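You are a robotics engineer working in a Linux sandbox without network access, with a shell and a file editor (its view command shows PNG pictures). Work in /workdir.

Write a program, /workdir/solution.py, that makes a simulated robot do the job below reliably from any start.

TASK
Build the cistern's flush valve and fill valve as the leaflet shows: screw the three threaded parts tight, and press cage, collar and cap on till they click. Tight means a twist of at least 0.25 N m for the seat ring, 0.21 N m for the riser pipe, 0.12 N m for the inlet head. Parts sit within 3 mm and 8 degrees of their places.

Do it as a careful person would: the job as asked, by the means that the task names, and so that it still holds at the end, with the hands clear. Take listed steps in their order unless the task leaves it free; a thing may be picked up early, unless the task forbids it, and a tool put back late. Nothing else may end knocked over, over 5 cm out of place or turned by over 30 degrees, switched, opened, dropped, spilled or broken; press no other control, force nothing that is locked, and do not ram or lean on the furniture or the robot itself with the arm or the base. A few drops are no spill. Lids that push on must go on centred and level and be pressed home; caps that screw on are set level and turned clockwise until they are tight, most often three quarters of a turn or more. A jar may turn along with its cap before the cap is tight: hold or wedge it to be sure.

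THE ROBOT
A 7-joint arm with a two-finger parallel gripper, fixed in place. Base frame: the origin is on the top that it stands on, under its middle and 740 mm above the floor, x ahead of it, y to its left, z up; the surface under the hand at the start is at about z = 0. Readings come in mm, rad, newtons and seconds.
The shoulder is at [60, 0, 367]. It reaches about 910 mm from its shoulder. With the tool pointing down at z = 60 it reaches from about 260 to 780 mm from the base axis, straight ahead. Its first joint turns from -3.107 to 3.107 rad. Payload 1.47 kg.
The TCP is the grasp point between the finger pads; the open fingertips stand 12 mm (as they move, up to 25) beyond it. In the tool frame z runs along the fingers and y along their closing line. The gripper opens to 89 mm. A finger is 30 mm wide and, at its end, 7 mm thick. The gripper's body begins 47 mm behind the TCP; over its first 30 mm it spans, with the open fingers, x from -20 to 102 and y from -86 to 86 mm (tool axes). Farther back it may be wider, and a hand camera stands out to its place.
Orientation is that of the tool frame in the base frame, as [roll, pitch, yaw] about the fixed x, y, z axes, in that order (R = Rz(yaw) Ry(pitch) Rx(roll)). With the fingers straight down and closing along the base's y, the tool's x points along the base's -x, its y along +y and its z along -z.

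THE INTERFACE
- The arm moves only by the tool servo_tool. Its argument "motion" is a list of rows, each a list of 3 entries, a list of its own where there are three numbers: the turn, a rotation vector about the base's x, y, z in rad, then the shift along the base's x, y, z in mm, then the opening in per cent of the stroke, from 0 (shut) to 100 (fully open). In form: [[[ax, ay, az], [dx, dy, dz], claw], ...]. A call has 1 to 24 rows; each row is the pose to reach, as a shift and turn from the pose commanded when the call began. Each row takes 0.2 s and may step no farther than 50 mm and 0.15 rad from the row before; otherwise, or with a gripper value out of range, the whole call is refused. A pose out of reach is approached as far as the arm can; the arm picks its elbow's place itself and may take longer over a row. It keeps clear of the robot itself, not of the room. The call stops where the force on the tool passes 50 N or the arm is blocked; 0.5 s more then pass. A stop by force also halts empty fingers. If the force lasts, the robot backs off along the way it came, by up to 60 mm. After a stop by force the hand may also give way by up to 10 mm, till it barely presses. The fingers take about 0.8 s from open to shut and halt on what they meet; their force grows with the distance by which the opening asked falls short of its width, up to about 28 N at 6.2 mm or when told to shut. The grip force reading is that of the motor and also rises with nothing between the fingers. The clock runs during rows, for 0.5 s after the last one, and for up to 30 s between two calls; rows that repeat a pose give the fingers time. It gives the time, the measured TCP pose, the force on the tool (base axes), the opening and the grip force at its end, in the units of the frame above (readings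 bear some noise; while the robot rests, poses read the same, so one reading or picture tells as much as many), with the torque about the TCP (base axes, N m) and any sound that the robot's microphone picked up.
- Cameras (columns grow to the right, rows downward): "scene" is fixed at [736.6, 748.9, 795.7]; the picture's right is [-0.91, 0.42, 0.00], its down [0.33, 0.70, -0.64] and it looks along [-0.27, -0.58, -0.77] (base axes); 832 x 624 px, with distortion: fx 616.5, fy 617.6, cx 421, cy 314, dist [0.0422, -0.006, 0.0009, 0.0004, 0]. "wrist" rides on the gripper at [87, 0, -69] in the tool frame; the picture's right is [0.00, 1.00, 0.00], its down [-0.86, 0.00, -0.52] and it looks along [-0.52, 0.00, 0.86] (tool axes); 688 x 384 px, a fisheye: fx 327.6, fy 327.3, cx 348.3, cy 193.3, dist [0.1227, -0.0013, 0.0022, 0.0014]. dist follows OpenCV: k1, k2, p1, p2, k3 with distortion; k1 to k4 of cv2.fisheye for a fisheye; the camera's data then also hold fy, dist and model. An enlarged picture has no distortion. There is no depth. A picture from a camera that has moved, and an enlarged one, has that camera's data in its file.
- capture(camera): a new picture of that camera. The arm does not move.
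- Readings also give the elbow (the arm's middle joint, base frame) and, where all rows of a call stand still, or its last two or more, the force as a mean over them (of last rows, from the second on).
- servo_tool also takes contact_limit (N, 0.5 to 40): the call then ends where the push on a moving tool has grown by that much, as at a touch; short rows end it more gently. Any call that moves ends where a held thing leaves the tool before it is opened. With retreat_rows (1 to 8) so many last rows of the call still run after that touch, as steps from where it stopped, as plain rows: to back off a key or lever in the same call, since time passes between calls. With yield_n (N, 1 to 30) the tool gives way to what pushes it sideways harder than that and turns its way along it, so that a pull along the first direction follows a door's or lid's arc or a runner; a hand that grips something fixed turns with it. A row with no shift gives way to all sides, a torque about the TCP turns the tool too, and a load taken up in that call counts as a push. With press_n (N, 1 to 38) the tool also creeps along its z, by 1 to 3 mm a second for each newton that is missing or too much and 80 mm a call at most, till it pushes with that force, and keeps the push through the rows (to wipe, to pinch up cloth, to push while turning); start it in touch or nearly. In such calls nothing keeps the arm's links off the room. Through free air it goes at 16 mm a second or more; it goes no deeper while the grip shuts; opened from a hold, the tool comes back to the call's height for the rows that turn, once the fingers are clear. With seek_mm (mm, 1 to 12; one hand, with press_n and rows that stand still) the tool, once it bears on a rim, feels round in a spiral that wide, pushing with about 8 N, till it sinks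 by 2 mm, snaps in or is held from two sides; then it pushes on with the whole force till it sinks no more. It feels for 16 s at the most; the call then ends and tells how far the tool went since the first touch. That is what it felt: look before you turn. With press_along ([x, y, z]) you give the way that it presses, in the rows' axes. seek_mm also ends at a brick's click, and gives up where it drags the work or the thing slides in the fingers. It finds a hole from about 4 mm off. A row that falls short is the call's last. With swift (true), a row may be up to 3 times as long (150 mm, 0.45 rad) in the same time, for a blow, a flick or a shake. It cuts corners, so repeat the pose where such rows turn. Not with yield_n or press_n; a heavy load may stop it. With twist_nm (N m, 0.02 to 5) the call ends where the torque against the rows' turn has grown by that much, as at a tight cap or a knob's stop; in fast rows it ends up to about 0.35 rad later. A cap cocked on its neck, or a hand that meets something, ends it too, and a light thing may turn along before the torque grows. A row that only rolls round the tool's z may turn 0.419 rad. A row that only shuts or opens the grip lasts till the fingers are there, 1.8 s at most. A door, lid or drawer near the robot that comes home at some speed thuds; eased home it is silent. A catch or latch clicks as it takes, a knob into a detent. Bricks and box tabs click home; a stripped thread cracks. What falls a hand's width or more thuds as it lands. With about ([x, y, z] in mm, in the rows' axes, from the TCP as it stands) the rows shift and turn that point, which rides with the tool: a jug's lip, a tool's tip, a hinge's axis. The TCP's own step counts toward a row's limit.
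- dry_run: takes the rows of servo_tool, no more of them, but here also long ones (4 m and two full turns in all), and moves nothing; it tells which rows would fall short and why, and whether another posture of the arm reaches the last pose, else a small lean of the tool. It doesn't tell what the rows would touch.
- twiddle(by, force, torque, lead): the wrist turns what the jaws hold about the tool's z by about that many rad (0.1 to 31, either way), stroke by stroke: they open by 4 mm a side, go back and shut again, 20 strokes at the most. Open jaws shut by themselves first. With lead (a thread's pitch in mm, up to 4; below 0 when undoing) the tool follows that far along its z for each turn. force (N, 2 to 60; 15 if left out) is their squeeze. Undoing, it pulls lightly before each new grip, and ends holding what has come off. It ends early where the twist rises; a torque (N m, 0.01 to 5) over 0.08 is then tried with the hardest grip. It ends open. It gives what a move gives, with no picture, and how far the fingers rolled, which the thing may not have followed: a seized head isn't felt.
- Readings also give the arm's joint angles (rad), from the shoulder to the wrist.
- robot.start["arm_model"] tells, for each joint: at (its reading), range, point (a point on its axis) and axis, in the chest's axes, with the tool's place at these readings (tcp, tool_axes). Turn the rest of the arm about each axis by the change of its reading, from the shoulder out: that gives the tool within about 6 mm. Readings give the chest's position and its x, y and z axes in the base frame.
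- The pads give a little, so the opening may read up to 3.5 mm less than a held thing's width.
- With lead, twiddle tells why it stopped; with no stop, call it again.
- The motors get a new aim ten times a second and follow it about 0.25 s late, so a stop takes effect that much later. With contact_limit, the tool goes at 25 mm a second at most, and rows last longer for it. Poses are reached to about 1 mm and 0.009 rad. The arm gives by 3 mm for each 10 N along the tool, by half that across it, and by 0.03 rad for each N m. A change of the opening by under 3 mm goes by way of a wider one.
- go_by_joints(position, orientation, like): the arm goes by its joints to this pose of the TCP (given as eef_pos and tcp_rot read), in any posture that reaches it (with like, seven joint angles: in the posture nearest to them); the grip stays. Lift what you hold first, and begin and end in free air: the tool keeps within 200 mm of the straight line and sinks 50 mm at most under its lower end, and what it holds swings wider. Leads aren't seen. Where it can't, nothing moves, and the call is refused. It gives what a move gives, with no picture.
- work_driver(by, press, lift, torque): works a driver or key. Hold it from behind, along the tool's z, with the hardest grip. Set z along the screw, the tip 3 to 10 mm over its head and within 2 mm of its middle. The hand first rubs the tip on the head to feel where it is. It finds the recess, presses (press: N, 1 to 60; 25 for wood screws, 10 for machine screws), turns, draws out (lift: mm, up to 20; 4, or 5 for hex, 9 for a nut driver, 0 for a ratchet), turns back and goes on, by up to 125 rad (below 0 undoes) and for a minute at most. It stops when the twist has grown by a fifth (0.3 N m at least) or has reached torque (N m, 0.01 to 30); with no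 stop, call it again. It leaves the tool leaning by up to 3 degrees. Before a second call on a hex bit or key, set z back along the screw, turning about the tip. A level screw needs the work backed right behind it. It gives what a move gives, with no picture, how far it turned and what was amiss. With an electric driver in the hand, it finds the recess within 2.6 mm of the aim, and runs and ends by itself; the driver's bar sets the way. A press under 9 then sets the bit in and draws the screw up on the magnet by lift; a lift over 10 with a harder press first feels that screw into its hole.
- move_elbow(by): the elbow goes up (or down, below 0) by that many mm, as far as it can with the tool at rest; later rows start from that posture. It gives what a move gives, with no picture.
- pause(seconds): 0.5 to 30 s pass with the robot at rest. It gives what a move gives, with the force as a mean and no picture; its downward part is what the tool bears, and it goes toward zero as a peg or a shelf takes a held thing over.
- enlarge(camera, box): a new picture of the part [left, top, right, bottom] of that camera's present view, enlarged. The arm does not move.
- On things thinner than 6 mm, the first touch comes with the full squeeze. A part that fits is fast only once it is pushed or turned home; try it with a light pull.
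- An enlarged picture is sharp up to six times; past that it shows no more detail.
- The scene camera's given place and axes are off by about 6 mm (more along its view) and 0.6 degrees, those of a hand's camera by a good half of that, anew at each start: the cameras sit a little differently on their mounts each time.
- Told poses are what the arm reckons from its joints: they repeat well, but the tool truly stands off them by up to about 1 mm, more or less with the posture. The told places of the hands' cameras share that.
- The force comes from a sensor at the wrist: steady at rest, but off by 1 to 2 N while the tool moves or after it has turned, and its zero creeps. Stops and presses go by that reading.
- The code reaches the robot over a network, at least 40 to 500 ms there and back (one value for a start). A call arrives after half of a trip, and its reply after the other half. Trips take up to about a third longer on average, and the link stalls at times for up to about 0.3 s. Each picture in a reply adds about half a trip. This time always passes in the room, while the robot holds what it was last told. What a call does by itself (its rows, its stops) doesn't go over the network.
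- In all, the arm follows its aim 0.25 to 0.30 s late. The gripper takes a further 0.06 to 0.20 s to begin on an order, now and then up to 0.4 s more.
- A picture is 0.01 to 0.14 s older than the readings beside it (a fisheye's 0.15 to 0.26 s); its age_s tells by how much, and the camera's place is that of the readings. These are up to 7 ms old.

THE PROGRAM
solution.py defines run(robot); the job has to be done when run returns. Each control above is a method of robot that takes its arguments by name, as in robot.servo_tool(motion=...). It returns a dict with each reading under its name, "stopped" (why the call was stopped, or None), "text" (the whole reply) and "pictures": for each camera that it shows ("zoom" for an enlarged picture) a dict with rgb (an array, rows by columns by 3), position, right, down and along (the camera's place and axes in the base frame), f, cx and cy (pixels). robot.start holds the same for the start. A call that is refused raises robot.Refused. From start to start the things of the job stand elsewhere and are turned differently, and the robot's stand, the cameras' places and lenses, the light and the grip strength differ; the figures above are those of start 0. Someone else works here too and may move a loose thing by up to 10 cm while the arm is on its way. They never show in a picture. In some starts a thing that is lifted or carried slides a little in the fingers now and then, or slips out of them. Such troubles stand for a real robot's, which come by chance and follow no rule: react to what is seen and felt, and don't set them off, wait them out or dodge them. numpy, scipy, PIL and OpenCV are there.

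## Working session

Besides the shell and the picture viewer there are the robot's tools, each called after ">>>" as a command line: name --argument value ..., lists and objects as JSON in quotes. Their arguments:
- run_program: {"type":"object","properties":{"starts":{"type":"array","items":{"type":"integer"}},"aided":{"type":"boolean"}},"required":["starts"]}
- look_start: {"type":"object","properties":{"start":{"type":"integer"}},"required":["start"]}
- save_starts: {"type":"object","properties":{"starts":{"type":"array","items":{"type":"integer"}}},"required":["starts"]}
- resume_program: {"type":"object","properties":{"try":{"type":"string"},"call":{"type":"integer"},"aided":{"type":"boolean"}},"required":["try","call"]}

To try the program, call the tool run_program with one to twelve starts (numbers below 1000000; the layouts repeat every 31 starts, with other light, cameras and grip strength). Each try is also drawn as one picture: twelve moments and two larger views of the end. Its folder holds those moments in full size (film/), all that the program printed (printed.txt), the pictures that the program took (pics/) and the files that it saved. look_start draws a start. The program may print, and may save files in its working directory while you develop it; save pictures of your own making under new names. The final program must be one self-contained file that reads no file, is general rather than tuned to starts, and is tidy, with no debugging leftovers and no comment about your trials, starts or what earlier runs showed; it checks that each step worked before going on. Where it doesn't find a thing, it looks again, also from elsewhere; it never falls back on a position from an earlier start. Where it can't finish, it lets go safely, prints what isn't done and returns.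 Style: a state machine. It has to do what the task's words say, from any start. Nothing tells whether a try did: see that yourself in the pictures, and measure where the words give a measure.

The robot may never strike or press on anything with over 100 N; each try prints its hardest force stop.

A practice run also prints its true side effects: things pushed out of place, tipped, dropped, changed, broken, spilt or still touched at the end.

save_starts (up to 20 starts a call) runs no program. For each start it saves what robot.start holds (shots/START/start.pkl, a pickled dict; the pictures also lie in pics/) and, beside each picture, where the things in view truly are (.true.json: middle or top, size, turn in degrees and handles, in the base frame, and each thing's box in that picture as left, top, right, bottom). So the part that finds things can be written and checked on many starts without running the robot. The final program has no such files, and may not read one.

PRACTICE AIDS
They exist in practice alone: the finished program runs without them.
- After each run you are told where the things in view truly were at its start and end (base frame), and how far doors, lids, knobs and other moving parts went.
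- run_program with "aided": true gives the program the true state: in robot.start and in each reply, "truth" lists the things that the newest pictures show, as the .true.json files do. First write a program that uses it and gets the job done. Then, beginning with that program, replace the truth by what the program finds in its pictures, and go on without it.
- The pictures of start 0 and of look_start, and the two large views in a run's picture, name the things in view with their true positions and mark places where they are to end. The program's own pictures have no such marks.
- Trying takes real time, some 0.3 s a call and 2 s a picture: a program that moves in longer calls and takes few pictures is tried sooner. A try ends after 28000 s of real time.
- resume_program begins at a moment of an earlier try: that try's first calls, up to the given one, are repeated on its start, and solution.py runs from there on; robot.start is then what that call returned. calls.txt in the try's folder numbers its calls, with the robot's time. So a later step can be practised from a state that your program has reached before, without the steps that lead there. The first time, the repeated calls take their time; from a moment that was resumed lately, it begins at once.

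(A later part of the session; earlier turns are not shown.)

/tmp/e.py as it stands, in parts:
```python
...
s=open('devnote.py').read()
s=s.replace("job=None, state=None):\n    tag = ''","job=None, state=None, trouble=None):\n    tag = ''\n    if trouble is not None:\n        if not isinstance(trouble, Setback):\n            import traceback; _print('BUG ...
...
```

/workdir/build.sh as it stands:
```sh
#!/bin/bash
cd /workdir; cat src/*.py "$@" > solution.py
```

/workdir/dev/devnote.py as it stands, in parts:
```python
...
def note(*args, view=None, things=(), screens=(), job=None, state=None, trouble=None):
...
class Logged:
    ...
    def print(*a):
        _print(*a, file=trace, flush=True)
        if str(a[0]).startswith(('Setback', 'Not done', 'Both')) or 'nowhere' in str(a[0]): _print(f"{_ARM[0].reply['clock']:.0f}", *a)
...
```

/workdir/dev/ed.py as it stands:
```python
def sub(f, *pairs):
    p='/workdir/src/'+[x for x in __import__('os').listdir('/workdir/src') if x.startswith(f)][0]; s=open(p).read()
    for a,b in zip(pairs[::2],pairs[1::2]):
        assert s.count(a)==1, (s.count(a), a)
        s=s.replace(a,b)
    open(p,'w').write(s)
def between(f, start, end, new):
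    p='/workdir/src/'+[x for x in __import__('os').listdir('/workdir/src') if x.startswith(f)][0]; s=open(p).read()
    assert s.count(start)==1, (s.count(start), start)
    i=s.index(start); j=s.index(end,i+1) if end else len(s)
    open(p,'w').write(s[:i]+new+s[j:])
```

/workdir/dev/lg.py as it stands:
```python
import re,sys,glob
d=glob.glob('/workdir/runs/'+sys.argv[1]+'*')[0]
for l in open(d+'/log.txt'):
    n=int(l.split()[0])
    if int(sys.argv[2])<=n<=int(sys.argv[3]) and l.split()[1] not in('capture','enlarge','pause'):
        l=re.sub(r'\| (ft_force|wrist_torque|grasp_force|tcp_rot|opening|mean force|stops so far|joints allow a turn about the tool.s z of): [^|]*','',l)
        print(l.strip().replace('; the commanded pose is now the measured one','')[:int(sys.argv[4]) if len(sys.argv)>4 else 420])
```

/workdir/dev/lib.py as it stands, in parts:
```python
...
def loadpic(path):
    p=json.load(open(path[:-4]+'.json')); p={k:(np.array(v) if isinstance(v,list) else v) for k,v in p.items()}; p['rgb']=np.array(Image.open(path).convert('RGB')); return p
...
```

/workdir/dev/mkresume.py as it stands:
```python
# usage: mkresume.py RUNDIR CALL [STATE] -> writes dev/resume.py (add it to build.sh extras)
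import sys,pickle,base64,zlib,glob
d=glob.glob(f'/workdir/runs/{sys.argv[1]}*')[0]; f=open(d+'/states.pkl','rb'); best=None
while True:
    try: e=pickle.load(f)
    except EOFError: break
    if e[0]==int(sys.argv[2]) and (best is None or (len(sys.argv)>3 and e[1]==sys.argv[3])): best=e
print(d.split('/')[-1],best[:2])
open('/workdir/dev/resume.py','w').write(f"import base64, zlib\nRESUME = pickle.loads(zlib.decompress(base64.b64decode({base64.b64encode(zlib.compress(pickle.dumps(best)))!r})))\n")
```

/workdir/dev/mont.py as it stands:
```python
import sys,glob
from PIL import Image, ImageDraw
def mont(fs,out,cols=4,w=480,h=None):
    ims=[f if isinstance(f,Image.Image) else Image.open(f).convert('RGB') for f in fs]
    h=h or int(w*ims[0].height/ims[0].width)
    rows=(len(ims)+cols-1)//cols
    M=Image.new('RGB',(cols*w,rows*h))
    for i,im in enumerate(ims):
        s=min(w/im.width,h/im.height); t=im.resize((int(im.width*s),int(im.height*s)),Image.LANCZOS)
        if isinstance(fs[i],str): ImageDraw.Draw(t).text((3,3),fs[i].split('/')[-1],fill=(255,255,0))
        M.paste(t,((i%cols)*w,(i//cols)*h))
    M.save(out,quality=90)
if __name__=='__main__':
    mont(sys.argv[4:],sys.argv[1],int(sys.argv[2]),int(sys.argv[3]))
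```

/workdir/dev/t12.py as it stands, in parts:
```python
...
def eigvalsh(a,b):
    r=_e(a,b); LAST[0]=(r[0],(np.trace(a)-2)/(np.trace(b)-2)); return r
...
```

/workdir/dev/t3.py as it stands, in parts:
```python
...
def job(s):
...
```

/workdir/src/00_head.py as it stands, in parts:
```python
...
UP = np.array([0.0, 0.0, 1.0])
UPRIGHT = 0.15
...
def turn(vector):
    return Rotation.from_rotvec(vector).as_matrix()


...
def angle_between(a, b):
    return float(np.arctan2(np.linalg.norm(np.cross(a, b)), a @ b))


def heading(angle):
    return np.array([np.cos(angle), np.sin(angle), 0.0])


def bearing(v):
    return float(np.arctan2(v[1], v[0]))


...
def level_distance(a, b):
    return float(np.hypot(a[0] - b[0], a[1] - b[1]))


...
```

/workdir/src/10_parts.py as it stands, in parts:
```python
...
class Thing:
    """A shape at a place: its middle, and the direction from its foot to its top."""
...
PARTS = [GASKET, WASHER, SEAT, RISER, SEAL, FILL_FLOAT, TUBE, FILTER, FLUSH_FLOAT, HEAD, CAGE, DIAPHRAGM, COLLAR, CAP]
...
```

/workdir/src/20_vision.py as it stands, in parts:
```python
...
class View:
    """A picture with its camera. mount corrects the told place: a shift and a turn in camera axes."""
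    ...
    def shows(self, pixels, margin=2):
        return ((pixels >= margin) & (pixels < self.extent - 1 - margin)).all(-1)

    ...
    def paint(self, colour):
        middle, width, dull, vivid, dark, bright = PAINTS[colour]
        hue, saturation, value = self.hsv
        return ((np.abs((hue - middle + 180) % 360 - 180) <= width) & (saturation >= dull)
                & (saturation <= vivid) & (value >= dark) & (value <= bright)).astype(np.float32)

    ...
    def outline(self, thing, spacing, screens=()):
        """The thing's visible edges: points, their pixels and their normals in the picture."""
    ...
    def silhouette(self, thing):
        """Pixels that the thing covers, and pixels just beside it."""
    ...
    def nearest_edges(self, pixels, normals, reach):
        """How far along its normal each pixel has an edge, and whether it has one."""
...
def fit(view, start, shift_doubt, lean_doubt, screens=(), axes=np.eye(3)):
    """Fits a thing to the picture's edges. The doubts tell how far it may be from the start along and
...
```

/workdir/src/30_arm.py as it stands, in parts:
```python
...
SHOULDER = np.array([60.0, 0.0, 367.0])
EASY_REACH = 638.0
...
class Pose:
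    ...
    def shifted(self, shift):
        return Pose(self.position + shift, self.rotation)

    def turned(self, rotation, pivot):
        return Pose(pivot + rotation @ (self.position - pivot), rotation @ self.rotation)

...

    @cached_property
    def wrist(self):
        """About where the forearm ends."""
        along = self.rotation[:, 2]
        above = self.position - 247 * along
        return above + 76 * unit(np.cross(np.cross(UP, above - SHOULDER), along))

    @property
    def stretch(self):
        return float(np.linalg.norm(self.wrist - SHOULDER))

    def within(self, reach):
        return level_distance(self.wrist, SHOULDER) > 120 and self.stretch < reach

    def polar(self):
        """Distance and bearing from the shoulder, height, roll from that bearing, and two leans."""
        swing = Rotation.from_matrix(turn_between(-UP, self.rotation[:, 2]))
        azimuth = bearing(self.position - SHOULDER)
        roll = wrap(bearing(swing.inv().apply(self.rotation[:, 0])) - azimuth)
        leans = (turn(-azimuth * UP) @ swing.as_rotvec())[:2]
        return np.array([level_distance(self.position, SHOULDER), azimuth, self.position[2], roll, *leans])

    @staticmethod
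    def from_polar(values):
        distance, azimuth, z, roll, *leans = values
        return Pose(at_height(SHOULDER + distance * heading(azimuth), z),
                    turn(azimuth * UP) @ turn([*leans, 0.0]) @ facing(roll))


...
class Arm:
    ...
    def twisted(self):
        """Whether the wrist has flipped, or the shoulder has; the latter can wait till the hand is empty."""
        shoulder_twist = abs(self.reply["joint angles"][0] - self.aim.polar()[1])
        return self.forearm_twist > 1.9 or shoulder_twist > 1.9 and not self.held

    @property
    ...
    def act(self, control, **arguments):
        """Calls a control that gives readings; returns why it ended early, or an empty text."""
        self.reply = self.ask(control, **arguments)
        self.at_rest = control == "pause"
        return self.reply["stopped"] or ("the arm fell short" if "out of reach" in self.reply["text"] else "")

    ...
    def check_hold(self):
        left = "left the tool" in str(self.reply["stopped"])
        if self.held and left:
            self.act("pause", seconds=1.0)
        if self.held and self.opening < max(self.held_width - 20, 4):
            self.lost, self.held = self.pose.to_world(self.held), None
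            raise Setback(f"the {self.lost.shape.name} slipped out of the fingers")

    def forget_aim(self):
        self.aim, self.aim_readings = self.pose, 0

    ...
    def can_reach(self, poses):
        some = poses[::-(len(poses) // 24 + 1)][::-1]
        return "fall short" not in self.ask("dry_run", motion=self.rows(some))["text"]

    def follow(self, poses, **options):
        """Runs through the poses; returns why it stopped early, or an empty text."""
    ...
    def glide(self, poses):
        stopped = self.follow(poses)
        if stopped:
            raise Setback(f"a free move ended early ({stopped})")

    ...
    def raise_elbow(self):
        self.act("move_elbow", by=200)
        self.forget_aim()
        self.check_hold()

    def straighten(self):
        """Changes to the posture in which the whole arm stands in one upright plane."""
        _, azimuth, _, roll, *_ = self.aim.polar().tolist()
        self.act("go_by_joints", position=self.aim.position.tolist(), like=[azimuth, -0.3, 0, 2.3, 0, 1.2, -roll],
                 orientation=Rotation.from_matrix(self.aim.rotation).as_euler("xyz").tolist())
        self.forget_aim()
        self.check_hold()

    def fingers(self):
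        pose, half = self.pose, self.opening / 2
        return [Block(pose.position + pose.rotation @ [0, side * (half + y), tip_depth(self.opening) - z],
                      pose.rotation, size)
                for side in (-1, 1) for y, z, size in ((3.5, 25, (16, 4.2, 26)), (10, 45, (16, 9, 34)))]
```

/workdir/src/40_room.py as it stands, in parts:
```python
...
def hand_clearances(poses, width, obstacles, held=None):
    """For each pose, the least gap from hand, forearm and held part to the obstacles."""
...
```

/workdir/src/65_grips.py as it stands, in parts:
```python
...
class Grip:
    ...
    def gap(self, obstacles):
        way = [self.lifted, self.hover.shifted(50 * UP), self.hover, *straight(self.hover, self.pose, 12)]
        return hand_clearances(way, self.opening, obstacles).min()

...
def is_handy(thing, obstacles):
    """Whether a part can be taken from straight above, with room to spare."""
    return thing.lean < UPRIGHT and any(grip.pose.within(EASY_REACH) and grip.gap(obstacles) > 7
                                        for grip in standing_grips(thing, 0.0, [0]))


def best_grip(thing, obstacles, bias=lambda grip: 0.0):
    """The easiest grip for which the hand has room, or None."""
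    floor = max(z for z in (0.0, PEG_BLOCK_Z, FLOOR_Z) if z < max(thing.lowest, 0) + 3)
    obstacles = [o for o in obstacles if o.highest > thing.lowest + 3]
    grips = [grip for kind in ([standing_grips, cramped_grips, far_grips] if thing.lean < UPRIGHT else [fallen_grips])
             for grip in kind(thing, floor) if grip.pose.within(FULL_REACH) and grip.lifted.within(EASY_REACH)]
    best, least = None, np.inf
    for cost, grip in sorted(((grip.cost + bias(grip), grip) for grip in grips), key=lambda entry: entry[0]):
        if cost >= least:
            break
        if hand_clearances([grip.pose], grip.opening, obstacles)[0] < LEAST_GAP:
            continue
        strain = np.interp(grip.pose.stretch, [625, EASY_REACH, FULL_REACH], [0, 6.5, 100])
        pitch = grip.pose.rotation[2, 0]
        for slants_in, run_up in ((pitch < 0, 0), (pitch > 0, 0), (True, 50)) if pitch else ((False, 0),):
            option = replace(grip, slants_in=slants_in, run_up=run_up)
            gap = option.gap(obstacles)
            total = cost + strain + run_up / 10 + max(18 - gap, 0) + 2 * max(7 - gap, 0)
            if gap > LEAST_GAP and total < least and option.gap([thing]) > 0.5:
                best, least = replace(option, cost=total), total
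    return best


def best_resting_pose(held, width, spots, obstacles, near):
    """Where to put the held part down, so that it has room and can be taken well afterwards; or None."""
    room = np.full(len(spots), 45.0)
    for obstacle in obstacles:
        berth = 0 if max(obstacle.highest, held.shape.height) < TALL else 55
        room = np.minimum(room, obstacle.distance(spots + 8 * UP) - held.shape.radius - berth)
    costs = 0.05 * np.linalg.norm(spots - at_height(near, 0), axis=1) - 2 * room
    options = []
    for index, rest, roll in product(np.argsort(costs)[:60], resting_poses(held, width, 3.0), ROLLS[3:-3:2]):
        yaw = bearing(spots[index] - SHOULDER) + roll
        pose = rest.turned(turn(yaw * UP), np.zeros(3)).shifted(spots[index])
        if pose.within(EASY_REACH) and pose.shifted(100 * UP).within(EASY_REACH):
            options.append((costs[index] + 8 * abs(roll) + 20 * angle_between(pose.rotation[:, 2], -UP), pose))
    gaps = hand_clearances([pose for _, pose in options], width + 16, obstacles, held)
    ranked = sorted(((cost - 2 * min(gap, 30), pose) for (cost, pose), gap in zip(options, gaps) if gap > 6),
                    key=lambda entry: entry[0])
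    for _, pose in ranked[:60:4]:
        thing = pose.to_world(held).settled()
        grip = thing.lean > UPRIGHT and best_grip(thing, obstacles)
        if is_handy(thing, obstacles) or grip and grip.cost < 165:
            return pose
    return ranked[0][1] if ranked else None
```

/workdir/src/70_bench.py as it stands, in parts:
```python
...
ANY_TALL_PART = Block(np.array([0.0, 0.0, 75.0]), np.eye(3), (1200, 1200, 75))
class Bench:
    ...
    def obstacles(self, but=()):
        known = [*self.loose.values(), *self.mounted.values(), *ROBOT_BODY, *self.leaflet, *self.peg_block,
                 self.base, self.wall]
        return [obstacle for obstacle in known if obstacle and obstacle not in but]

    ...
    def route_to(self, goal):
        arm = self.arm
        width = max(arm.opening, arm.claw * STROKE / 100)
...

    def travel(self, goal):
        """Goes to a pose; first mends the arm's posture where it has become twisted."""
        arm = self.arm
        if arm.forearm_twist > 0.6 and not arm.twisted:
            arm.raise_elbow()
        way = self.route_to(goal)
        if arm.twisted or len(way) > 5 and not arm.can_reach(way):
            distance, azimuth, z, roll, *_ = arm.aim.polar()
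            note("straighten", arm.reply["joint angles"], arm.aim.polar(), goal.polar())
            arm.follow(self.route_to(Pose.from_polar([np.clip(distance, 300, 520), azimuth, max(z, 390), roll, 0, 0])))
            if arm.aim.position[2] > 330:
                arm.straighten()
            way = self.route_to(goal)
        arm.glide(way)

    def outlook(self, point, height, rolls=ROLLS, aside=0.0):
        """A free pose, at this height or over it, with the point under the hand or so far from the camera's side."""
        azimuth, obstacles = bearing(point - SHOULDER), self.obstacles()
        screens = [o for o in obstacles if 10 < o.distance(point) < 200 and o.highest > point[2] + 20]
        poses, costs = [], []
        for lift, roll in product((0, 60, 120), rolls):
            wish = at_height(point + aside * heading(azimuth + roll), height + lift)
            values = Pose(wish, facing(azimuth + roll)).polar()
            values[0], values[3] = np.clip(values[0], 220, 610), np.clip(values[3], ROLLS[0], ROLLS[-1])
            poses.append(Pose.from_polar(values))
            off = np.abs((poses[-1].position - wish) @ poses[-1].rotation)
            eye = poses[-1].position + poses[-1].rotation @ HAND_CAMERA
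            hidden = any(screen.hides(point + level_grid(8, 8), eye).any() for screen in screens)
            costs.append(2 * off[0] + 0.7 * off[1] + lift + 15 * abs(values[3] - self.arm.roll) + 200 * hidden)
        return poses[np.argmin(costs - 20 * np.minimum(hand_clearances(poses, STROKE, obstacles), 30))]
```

```bash
cd /workdir/dev; python3 - <<'E'
from ed import *
sub('30', '''    def within(self, reach):
''','''    @property
    def cramp(self):
        """A cost for a wrist so near the shoulder that the arm has to twist; sooner if the tool points outward."""
        outward = max(self.rotation[:, 2] @ heading(bearing(self.wrist - SHOULDER)), 0)
        return np.interp(level_distance(self.wrist, SHOULDER) - 110 * outward, [40, 140, 150], [130, 50, 0])

    def within(self, reach):
''',
'''        shoulder_twist = abs(self.reply["joint angles"][0] - self.aim.polar()[1])
        return self.forearm_twist > 1.9 or shoulder_twist > 1.9 and not self.held
''','''        azimuth = self.aim.polar()[1]
        elbow_aside = abs((self.reply["elbow"] - SHOULDER) @ heading(azimuth + np.pi / 2))
        shoulder_twisted = abs(self.reply["joint angles"][0] - azimuth) > 1.9 or elbow_aside > 220
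        return self.forearm_twist > 1.9 or shoulder_twisted and not self.held

    @property
    def plain_posture(self):
        """Joint angles with the hand high up and the whole arm in one upright plane."""
        _, azimuth, _, roll, *_ = self.aim.polar().tolist()
        return [azimuth, -0.6, 0, 2.4, 0, 1.35, -roll]
''')
between('30','    def straighten(self):','    def fingers(self):','''    def straighten(self, goal):
        """Goes by the joints to the plain posture; tells whether the robot found a way."""
        try:
            self.act("go_by_joints", position=goal.position.tolist(), like=self.plain_posture,
                     orientation=Rotation.from_matrix(goal.rotation).as_euler("xyz").tolist())
        except self.robot.Refused:
            return False
        self.forget_aim()
        self.check_hold()
        return True

    def pose_at(self, angles):
        model = self.robot.start["arm_model"]
        pose = Pose(np.array(model["tcp"]), np.transpose(model["tool_axes"]))
        for joint in reversed(range(len(angles))):
            change = np.multiply(model["axis"][joint], angles[joint] - model["at"][joint])
            pose = pose.turned(turn(change), model["point"][joint])
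        return pose.shifted(SHOULDER[2] * UP)

''')
between('70','    def travel(self, goal):','    def outlook(','''    def travel(self, goal):
        """Goes to a pose; first mends the arm's posture where it has become twisted."""
        arm = self.arm
        if arm.forearm_twist > 0.6 and not arm.twisted:
            arm.raise_elbow()
        way = self.route_to(goal)
        if arm.twisted or len(way) > 5 and not arm.can_reach(way):
            note("straighten", arm.reply["joint angles"], arm.aim.polar(), goal.polar())
            self.untwist(goal)
            way = self.route_to(goal)
        arm.glide(way)

    def untwist(self, goal):
        """Changes to the plain posture, high over the table unless the arm can neither rise nor go on to the goal.
        Where the robot finds no way, the hand is led along the path on which the joints unwind."""
        arm = self.arm
        distance, azimuth, z, roll, *_ = arm.aim.polar()
        high = Pose.from_polar([np.clip(distance, 300, 520), azimuth, max(z, 390), roll, 0, 0])
        arm.follow(self.route_to(high))
        if arm.aim.position[2] < 330 and arm.can_reach(self.route_to(goal)) or arm.straighten(high):
            return
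        arm.follow(self.route_to(arm.pose_at(arm.plain_posture)))
        way = [arm.pose_at(angles) for angles in np.linspace(arm.reply["joint angles"], arm.plain_posture, 72)]
        if hand_clearances(way, arm.opening, [*self.obstacles(), ANY_TALL_PART], arm.held).min() > 20:
            arm.glide(way)

''')
sub('70','np.clip(values[0], 220, 610)','np.clip(values[0], 228, 610)')
sub('65','''    return thing.lean < UPRIGHT and any(grip.pose.within(EASY_REACH) and grip.gap(obstacles) > 7
''','''    return thing.lean < UPRIGHT and any(grip.pose.within(EASY_REACH) and grip.pose.cramp < 15 and grip.gap(obstacles) > 7
''','''strain = np.interp(grip.pose.stretch,''','''strain = grip.pose.cramp + np.interp(grip.pose.stretch,''',
'''            options.append((costs[index] + 8 * abs(roll) + 20 * angle_between(pose.rotation[:, 2], -UP), pose))
''','''            slant = angle_between(pose.rotation[:, 2], -UP)
            options.append((costs[index] + 8 * abs(roll) + 20 * slant + pose.cramp, pose))
''')
E
cd ..; python3 dev/mkresume.py 036_start162 408 MOUNT; cat > dev/hstop.py <<'E'


def hook(job):
    del job.steps[1:]
E
./build.sh dev/devnote.py dev/resume.py dev/hstop.py; python3 dev/smoke.py | tail -4; (python3 dev/t3.py > /tmp/t3b.txt 2>&1 &)
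```

```text
036_start162 (408, 'MOUNT')
unused globals: ['RESUME', 'os', 'run']
unused methods: []
smoke OK, reached move_elbow
```

>>> resume_program --try "036_start162" --call 408

```text
start 162: the program ran to its end; ended at 640 s after 90 calls; force stops 0; side effects: none; picture: runs/041_start162/film.png
truly, at the start (base frame, mm): outlet gasket middle [567.0, 131.0, 4.0], turned -101.0 degrees; flush seal middle [684.0, 424.0, 4.0], turned 95.0 degrees; overflow tube middle [291.0, 238.0, 75.0], turned 137.0 degrees; flush float middle [543.0, 286.0, 13.0], turned -39.0 degrees; inlet washer middle [413.0, 21.0, 4.0], turned -116.0 degrees; fill float middle [192.0, 167.0, 22.0], turned 35.0 degrees; inlet filter middle [333.0, -20.0, 29.0], turned 167.0 degrees; diaphragm middle [231.0, 91.0, 8.0], turned -146.0 degrees; seat ring middle [546.0, 436.0, 14.0], turned -108.0 degrees; guide cage middle [331.0, 418.0, 47.0], turned 148.0 degrees; overflow collar middle [621.0, 302.0, 14.0], turned -81.0 degrees; riser pipe middle [272.0, -65.0, 81.0], turned -144.0 degrees; inlet head middle [452.0, -22.0, 19.0], turned 39.0 degrees; head cap middle [135.0, -317.0, 11.0], turned -81.0 degrees; peg block middle [272.0, -65.0, 20.0], turned -144.0 degrees; leaflet middle [679.0, -30.0, 133.0], turned -126.0 degrees
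truly, at the end (base frame, mm): outlet gasket middle [449.0, 194.0, 34.0], turned -86.0 degrees; flush seal middle [449.0, 194.0, 59.0], turned 56.0 degrees; overflow tube middle [291.0, 238.0, 75.0], turned 137.0 degrees; flush float middle [543.0, 286.0, 13.0], turned -39.0 degrees; inlet washer middle [367.0, 113.0, 34.0], turned -103.0 degrees; fill float middle [481.0, 379.0, 22.0], turned 85.0 degrees; inlet filter middle [340.0, -181.0, 15.0], turned 168.0 degrees; diaphragm middle [231.0, 91.0, 8.0], turned -146.0 degrees; seat ring middle [449.0, 194.0, 52.0], turned -62.0 degrees; guide cage middle [331.0, 418.0, 47.0], turned 148.0 degrees; overflow collar middle [621.0, 302.0, 14.0], turned -81.0 degrees; riser pipe middle [368.0, 113.0, 105.0], turned -46.0 degrees; inlet head middle [452.0, -22.0, 19.0], turned 39.0 degrees; head cap middle [135.0, -317.0, 11.0], turned -81.0 degrees
551 Setback: a free move ended early (the arm fell short).
557 Setback: a free move ended early (the arm fell short).
564 Setback: a free move ended early (the arm fell short).
570 Setback: a free move ended early (the arm fell short).
576 Setback: a free move ended early (the arm fell short).
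582 Setback: a free move ended early (the arm fell short).
588 Setback: a free move ended early (the arm fell short).
594 Setback: a free move ended early (the arm fell short).
601 Setback: a free move ended early (the arm fell short).
607 Setback: a free move ended early (the arm fell short).
613 Setback: a free move ended early (the arm fell short).
639 Not done: the fill float.
```

```bash
cd /workdir; python3 dev/lg.py 041_start162 409 413 330; python3 dev/lg.py 041_start162 486 494 330;  grep -n -i -E "BLOCK|NO GRIP|no place|Error|gap [0-5]( |$)" /tmp/t3b.txt | cut -c1-150; grep -c fetch /tmp/t3.txt /tmp/t3b.txt
```

```text
409 servo_tool {'rows': 8, 'last': '([0.001 -0.002 0.000], [48.44 61.33 158.9], 0.00)'} -> clock: 549.0 | eef_pos: [197.4, 174.2, 231.1] | joint angles: [2.416, 0.871, -2.005, 2.641, -2.278, -1.15, 3.056] | elbow: [-64.9, 175.1, 573.1] | out of reach, approached as far as the arm can: row 1 (row 1: the arm would meet the robot's
410 dry_run {'rows': 7, 'last': '([-0.000 -0.004 -0.551], [155.3 -47.5 1.7], 0.00)'} -> would fall short: row 2, 3, 4 (row 2: the arm would meet the robot's body; short by 15.0 mm and 0.052 rad; another posture of the arm reaches the last pose)
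411 go_by_joints {'position': [245.93712828351698, 235.43021115752956, 390.0], 'like': [0.9029537687374287, -0.6, 0, 2.4, 0, 1.35, 1.0439521760829713], 'orientation': [3.141592653589793, 0.0, -0.1409984073455426]} REFUSED it found no way there; nothing moved
412 servo_tool {'rows': 8, 'last': '([-0.005 0.003 0.000], [50.16 63.72 157.66], 0.00)'} -> clock: 550.2 | eef_pos: [197.5, 174.2, 231.1] | joint angles: [2.416, 0.871, -2.005, 2.641, -2.278, -1.15, 3.056] | elbow: [-64.9, 175.1, 573.1] | out of reach, approached as far as the arm can: row 1 (row 1: the arm would meet the robot'
413 servo_tool {'rows': 7, 'last': '([-0.000 -0.004 -0.551], [155.2 -47.5 1.7], 0.00)'} -> clock: 551.2 | eef_pos: [197.4, 174.2, 231.1] | joint angles: [2.416, 0.871, -2.005, 2.641, -2.278, -1.15, 3.056] | elbow: [-64.9, 175.1, 573.1] | out of reach, approached as far as the arm can: row 2 (row 2: the arm would meet the robot's
486 servo_tool {'rows': 8, 'last': '([0.001 -0.002 -0.000], [48.37 61.28 158.9], 0.00)'} -> clock: 615.4 | eef_pos: [197.4, 174.2, 231.1] | joint angles: [2.416, 0.871, -2.005, 2.641, -2.278, -1.15, 3.056] | elbow: [-64.9, 175.1, 573.1] | out of reach, approached as far as the arm can: row 1 (row 1: the arm would meet the robot'
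487 dry_run {'rows': 15, 'last': '([0.001 0.001 0.876], [283.26 205.03 -156.02], 0.00)'} -> every row is in reach
488 servo_tool {'rows': 15, 'last': '([0.001 0.001 0.876], [283.26 205.03 -156.02], 0.00)'} -> clock: 619.4 | eef_pos: [480.3, 379.4, 75.3] | joint angles: [1.031, 1.496, -1.178, 0.766, -1.909, -1.358, 2.728] | elbow: [251.9, 226.9, 369.0]
491 servo_tool {'rows': 2, 'last': '([-0.004 0.002 0.005], [0.37 -0.16 -15.14], 0.00)'} -> clock: 621.9 | eef_pos: [481.1, 378.2, 60.1] | joint angles: [1.021, 1.522, -1.171, 0.747, -1.901, -1.34, 2.724] | elbow: [254.9, 225.0, 361.0]
492 servo_tool {'contact_limit': 3, 'rows': 11, 'last': '([-0.002 0.002 -0.001], [-0.22 0.52 -20.77], 0.00)'} -> clock: 625.1 | eef_pos: [480.6, 379.5, 40.7] | joint angles: [0.97, 1.583, -1.176, 0.625, -1.892, -1.34, 2.786] | elbow: [265.0, 214.0, 343.1] | stopped in row 11: the force on the tool changed by as much as was asked
493 servo_tool {'rows': 1, 'last': '([0.000 0.000 0.000], [0.000 0.000 0.000], 76.46)'} -> clock: 626.4 | eef_pos: [480.6, 379.5, 40.6] | joint angles: [0.97, 1.583, -1.176, 0.623, -1.892, -1.34, 2.786] | elbow: [265.0, 214.0, 343.1]
494 servo_tool {'rows': 5, 'last': '([0.000 0.000 0.000], [0 0 48], 76.46)'} -> clock: 628.2 | eef_pos: [480.4, 379.9, 89.0] | joint angles: [1.026, 1.482, -1.189, 0.747, -1.92, -1.388, 2.733] | elbow: [254.1, 225.9, 373.8]
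32:   fetch overflow collar r143 lean0.0 pitch -0.50 x 12 True roll -0.8 gap 3 -> r330 lean0.0 pitch -0.50 roll 0.0 gap 42 spots 920  [4s]
40:   fetch inlet filter r313 lean0.0 pitch 0.00 x 0 False roll 0.0 gap 4 -> r369 lean0.0 pitch 0.00 roll 0.0 gap 30 spots 425
83:   fetch diaphragm r214 lean0.0 pitch 0.00 x -12 False roll -1.0 gap 5 -> r365 lean0.0 pitch 0.00 roll 0.0 gap 53 spots 453
88:   fetch overflow collar r268 lean0.0 pitch -0.35 x 10 True roll -0.8 gap 4 -> r377 lean0.0 pitch -0.35 roll 0.0 gap 60 spots 640  [10s]
133:   fetch inlet filter r253 lean1.4 pitch 1.00 x -7 False roll -0.9 gap 3 -> r447 lean0.0 pitch -0.42 roll 0.0 gap 35 spots 660  [8s]
/tmp/t3.txt:85
/tmp/t3b.txt:106
```

```bash
cd /workdir/dev; python3 - <<'E'
from ed import *
sub('30','''    def straighten(self, goal):''','''    def straighten(self):''','position=goal.position.tolist()','position=self.aim.position.tolist()','Rotation.from_matrix(goal.rotation).as_euler','Rotation.from_matrix(self.aim.rotation).as_euler',
'''        return pose.shifted(SHOULDER[2] * UP)

''','''        return pose.shifted(SHOULDER[2] * UP)

    def unwinding(self, swing):
        """The poses that the tool passes as all joints turn evenly to the plain posture, swung aside by so much."""
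        goal = np.add(self.plain_posture, [swing, 0, 0, 0, 0, 0, 0])
        return [self.pose_at(angles) for angles in np.linspace(self.reply["joint angles"], goal, 72)]

''')
sub('70','self.untwist(goal)','self.untwist()')
between('70','    def untwist(self, goal):','    def outlook(','''    def untwist(self):
        """Changes the posture, high over the table; an arm that is caught on the robot's body first steps aside."""
        arm = self.arm
        for swing in (0, -0.5, 1.0):
            distance, azimuth, z, roll, *_ = arm.aim.polar()
            arm.follow(self.route_to(Pose.from_polar([np.clip(distance, 300, 520), azimuth, max(z, 390), roll, 0, 0])))
            if arm.aim.position[2] > 330:
                if not arm.straighten():
                    self.unwind()
                return
            arm.follow(self.route_to(self.outlook(SHOULDER + 480 * heading(azimuth + swing), max(z, 120), [0])))

    def unwind(self):
        """Leads a flipped wrist back, on a way that is clear."""
        arm = self.arm
        for way in map(arm.unwinding, (0, -0.8, 0.8)):
            if arm.twisted and hand_clearances(way, arm.opening, [*self.obstacles(), ANY_TALL_PART], arm.held).min() > 25:
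                arm.glide(way)

''')
E
cd ..; ./build.sh dev/devnote.py dev/resume.py dev/hstop.py; python3 dev/smoke.py | tail -4
```

```text
unused globals: ['RESUME', 'os', 'run']
unused methods: []
smoke OK, reached move_elbow
```

>>> resume_program --try "036_start162" --call 408

```text
start 162: the program ran to its end; ended at 611 s after 24 calls; force stops 0; side effects: none; picture: runs/042_start162/film.png
truly, at the start (base frame, mm): outlet gasket middle [567.0, 131.0, 4.0], turned -101.0 degrees; flush seal middle [684.0, 424.0, 4.0], turned 95.0 degrees; overflow tube middle [291.0, 238.0, 75.0], turned 137.0 degrees; flush float middle [543.0, 286.0, 13.0], turned -39.0 degrees; inlet washer middle [413.0, 21.0, 4.0], turned -116.0 degrees; fill float middle [192.0, 167.0, 22.0], turned 35.0 degrees; inlet filter middle [333.0, -20.0, 29.0], turned 167.0 degrees; diaphragm middle [231.0, 91.0, 8.0], turned -146.0 degrees; seat ring middle [546.0, 436.0, 14.0], turned -108.0 degrees; guide cage middle [331.0, 418.0, 47.0], turned 148.0 degrees; overflow collar middle [621.0, 302.0, 14.0], turned -81.0 degrees; riser pipe middle [272.0, -65.0, 81.0], turned -144.0 degrees; inlet head middle [452.0, -22.0, 19.0], turned 39.0 degrees; head cap middle [135.0, -317.0, 11.0], turned -81.0 degrees; peg block middle [272.0, -65.0, 20.0], turned -144.0 degrees; leaflet middle [679.0, -30.0, 133.0], turned -126.0 degrees
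truly, at the end (base frame, mm): outlet gasket middle [449.0, 194.0, 34.0], turned -86.0 degrees; flush seal middle [449.0, 194.0, 59.0], turned 56.0 degrees; overflow tube middle [291.0, 238.0, 75.0], turned 137.0 degrees; flush float middle [543.0, 286.0, 13.0], turned -39.0 degrees; inlet washer middle [367.0, 113.0, 34.0], turned -103.0 degrees; fill float middle [368.0, 113.0, 116.0], turned 4.0 degrees; inlet filter middle [340.0, -181.0, 15.0], turned 168.0 degrees; diaphragm middle [231.0, 91.0, 8.0], turned -146.0 degrees; seat ring middle [449.0, 194.0, 52.0], turned -62.0 degrees; guide cage middle [331.0, 418.0, 47.0], turned 148.0 degrees; overflow collar middle [621.0, 302.0, 14.0], turned -81.0 degrees; riser pipe middle [368.0, 113.0, 105.0], turned -46.0 degrees; inlet head middle [452.0, -22.0, 19.0], turned 39.0 degrees; head cap middle [135.0, -317.0, 11.0], turned -81.0 degrees
611 Both valves are built.
```

```bash
cd /workdir; python3 dev/lg.py 042_start162 409 418 210; cat > dev/t14.py <<'E'
exec(open('/workdir/dev/lib.py').read())
N={s.name:s for s in PARTS}; D=pickle.load(open('/workdir/dev/ident.pkl','rb'))
D=[r for i,r in enumerate(D) if r['q']<0.66 or r['axis'][2]<0.99 or not r['ok']]
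print(len(D))
for r in D:
    v=View(loadpic(r['pic']),r['mount'],r['bal']); t=Thing(N[r['name']],r['mid'],r['axis'])
    t=fit(v,t,(3,3,.5),0.002) if abs(r['axis'][2])>0.9999 else fit(v,t,1.0,0.01)
    scale=v.scale(t.middle); _,px,n=v.outline(t,max(1.5/scale,t.shape.radius/14)); tot=len(px); s=v.shows(px); px,n=px[s],n[s]
    if len(px)<12: r['f']=None; continue
    o,f=v.nearest_edges(px,n,max(0.3*scale,1.5)); ex=f&(np.abs(o)<max(0.2*scale,0.8))
    w=eigvalsh(n[ex].T@n[ex],n.T@n+1e-3*np.eye(2))[0]
    ins,bes=v.silhouette(t); P=v.paint(t.shape.colour); g=lambda a:P[np.clip(a[:,1],0,v.extent[1]-1),np.clip(a[:,0],0,v.extent[0]-1)].mean()
    c=px-px.mean(0); half=min(ex[c@heading(a)[:2]>0].mean() for a in np.arange(12)*np.pi/6)
    r['f']=(ex.sum()/max(len(px),0.7*tot),w,half,g(ins),g(bes))
pickle.dump(D,open('/workdir/dev/ident2.pkl','wb'))
E
time python3 dev/t14.py; python3 - <<'E'
import pickle,numpy as np
D=[r for r in pickle.load(open('/workdir/dev/ident2.pkl','rb')) if r['f']]
np.set_printoptions(suppress=True,precision=2,linewidth=170)
A=[r for r in D if r['q']>0.47]
for lab,S in (('true',[r for r in A if r['ok']]),('other',[r for r in A if not r['ok']])):
    F=np.array([r['f'] for r in S]); print(lab,len(S)); print(np.percentile(F,[0,1,5,25,50,95,100],axis=0).T)
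E
```

```text
409 servo_tool {'rows': 8, 'last': '([0.001 -0.002 0.000], [48.44 61.33 158.9], 0.00)'} -> clock: 549.0 | eef_pos: [197.4, 174.2, 231.1] | joint angles: [2.416, 0.871, -2.005, 2.641, -2.278, -1.15, 3.056] | elb
410 servo_tool {'rows': 9, 'last': '([0 -0 1.04], [160.1 202.49 0], 0.00)'} -> clock: 551.8 | eef_pos: [357.5, 377.1, 231.4] | joint angles: [1.567, 0.995, -1.255, 1.51, -2.178, -1.34, 2.468] | elbow: [111.2, 2
411 servo_tool {'rows': 6, 'last': '([-0.004 0.001 0.000], [-0 0 158.6], 0.00)'} -> clock: 553.6 | eef_pos: [357.4, 376.4, 390.6] | joint angles: [1.407, 0.819, -1.189, 1.08, -2.393, -1.653, 2.69] | elbow: [144
412 go_by_joints {'position': [357.44999999999993, 376.75, 390.3], 'like': [0.9024810904083804, -0.6, 0, 2.4, 0, 1.35, 0.004479497593543602], 'orientation': [-3.140796326794896, -3.9879758917393815e-07, 0.89800
413 servo_tool {'rows': 24, 'last': '([1.08 -0.59 0.08], [127.82 142.74 158.3], 0.00)'} -> clock: 559.3 | eef_pos: [485.3, 519.2, 548.5] | joint angles: [1.307, 0.387, -0.902, 1.506, -1.583, -0.717, 1.824] | el
414 servo_tool {'rows': 24, 'last': '([-0.168 0.073 -0.654], [67.3 -146.94 21.9], 0.00)'} -> clock: 564.7 | eef_pos: [552.9, 371.7, 570.8] | joint angles: [1.663, 0.663, -1.698, 1.319, -2.136, -0.826, 2.838] | 
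415 servo_tool {'rows': 24, 'last': '([-0.688 0.840 0.474], [-305.02 -134.49 -181.8], 0.00)'} -> clock: 570.2 | eef_pos: [247.7, 237.6, 388.7] | joint angles: [2.358, 0.565, -1.951, 1.991, -2.618, -1.415, 2.492
416 servo_tool {'rows': 24, 'last': '([0.689 -0.537 -0.151], [246.99 99.55 -25.28], 0.00)'} -> clock: 575.7 | eef_pos: [494.2, 337.4, 362.9] | joint angles: [1.578, 0.162, -1.258, 2.126, -1.782, -0.499, 1.682] 
417 servo_tool {'rows': 24, 'last': '([-0.198 0.023 -0.776], [109.91 -247.49 47.2], 0.00)'} -> clock: 581.2 | eef_pos: [603.9, 90.6, 410.5] | joint angles: [1.316, -0.339, -1.042, 2.234, -1.107, 0.557, 0.976] |
418 servo_tool {'rows': 24, 'last': '([0.060 0.780 0.061], [-243.08 -58.86 -21.8], 0.00)'} -> clock: 586.7 | eef_pos: [361.2, 30.8, 388.6] | joint angles: [1.15, -0.888, -0.721, 2.361, -0.529, 1.539, 0.565] | e
780
true 392
[[0.25 0.42 0.51 0.57 0.61 0.8  0.94]
 [0.07 0.24 0.41 0.51 0.55 0.77 0.93]
 [0.   0.12 0.32 0.45 0.51 0.69 0.9 ]
 [0.1  0.15 0.26 0.62 0.83 1.   1.  ]
 [0.   0.   0.   0.   0.02 0.17 0.77]]
other 314
[[0.13 0.19 0.53 0.64 0.7  0.9  0.98]
 [0.   0.02 0.05 0.53 0.63 0.86 0.97]
 [0.   0.08 0.12 0.48 0.6  0.85 0.97]
 [0.   0.14 0.3  0.75 0.92 1.   1.  ]
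 [0.   0.   0.   0.   0.   0.29 0.77]]
real	1m52.509s
user	1m48.757s
sys	0m3.405s
```

```bash
cd /workdir; python3 - <<'E'
import pickle,numpy as np,cv2
D=[r for r in pickle.load(open('/workdir/dev/ident2.pkl','rb')) if r['f']]
A=[r for r in D if r['q']>0.47 and r['f'][0]>0.45 and (r['f'][1]<0.36 or r['f'][2]<0.27)]
seen=set(); B=[]
for r in A:
    k=(r['run'],r['name'],r['cam'])
    if k not in seen: seen.add(k); B.append(r)
print(len(A),len(B))
T=[]
for r in sorted(B,key=lambda r:r['f'][1]):
    im=cv2.imread(f"/workdir/runs/{r['run']}/n{r['n']:03d}.jpg"); h,w=im.shape[:2]; s=min(h,w)*(0.25 if r['cam']=='scene' and r['name'] not in('overflow tube','riser pipe') else 0.5)
    im=cv2.resize(im[int(h/2-s):int(h/2+s),int(w/2-s):int(w/2+s)],(200,200),interpolation=cv2.INTER_AREA)
    cv2.putText(im,f"{r['q']:.2f} w{r['f'][1]:.2f} h{r['f'][2]:.2f} {int(r['ok'])}",(2,14),0,0.5,(0,255,255),1); T.append(im)
T+=[np.zeros_like(T[0])]*(-len(T)%7)
cv2.imwrite('/tmp/m.png',np.vstack([np.hstack(T[i:i+7]) for i in range(0,len(T),7)]))
E
```

```text
52 19
```

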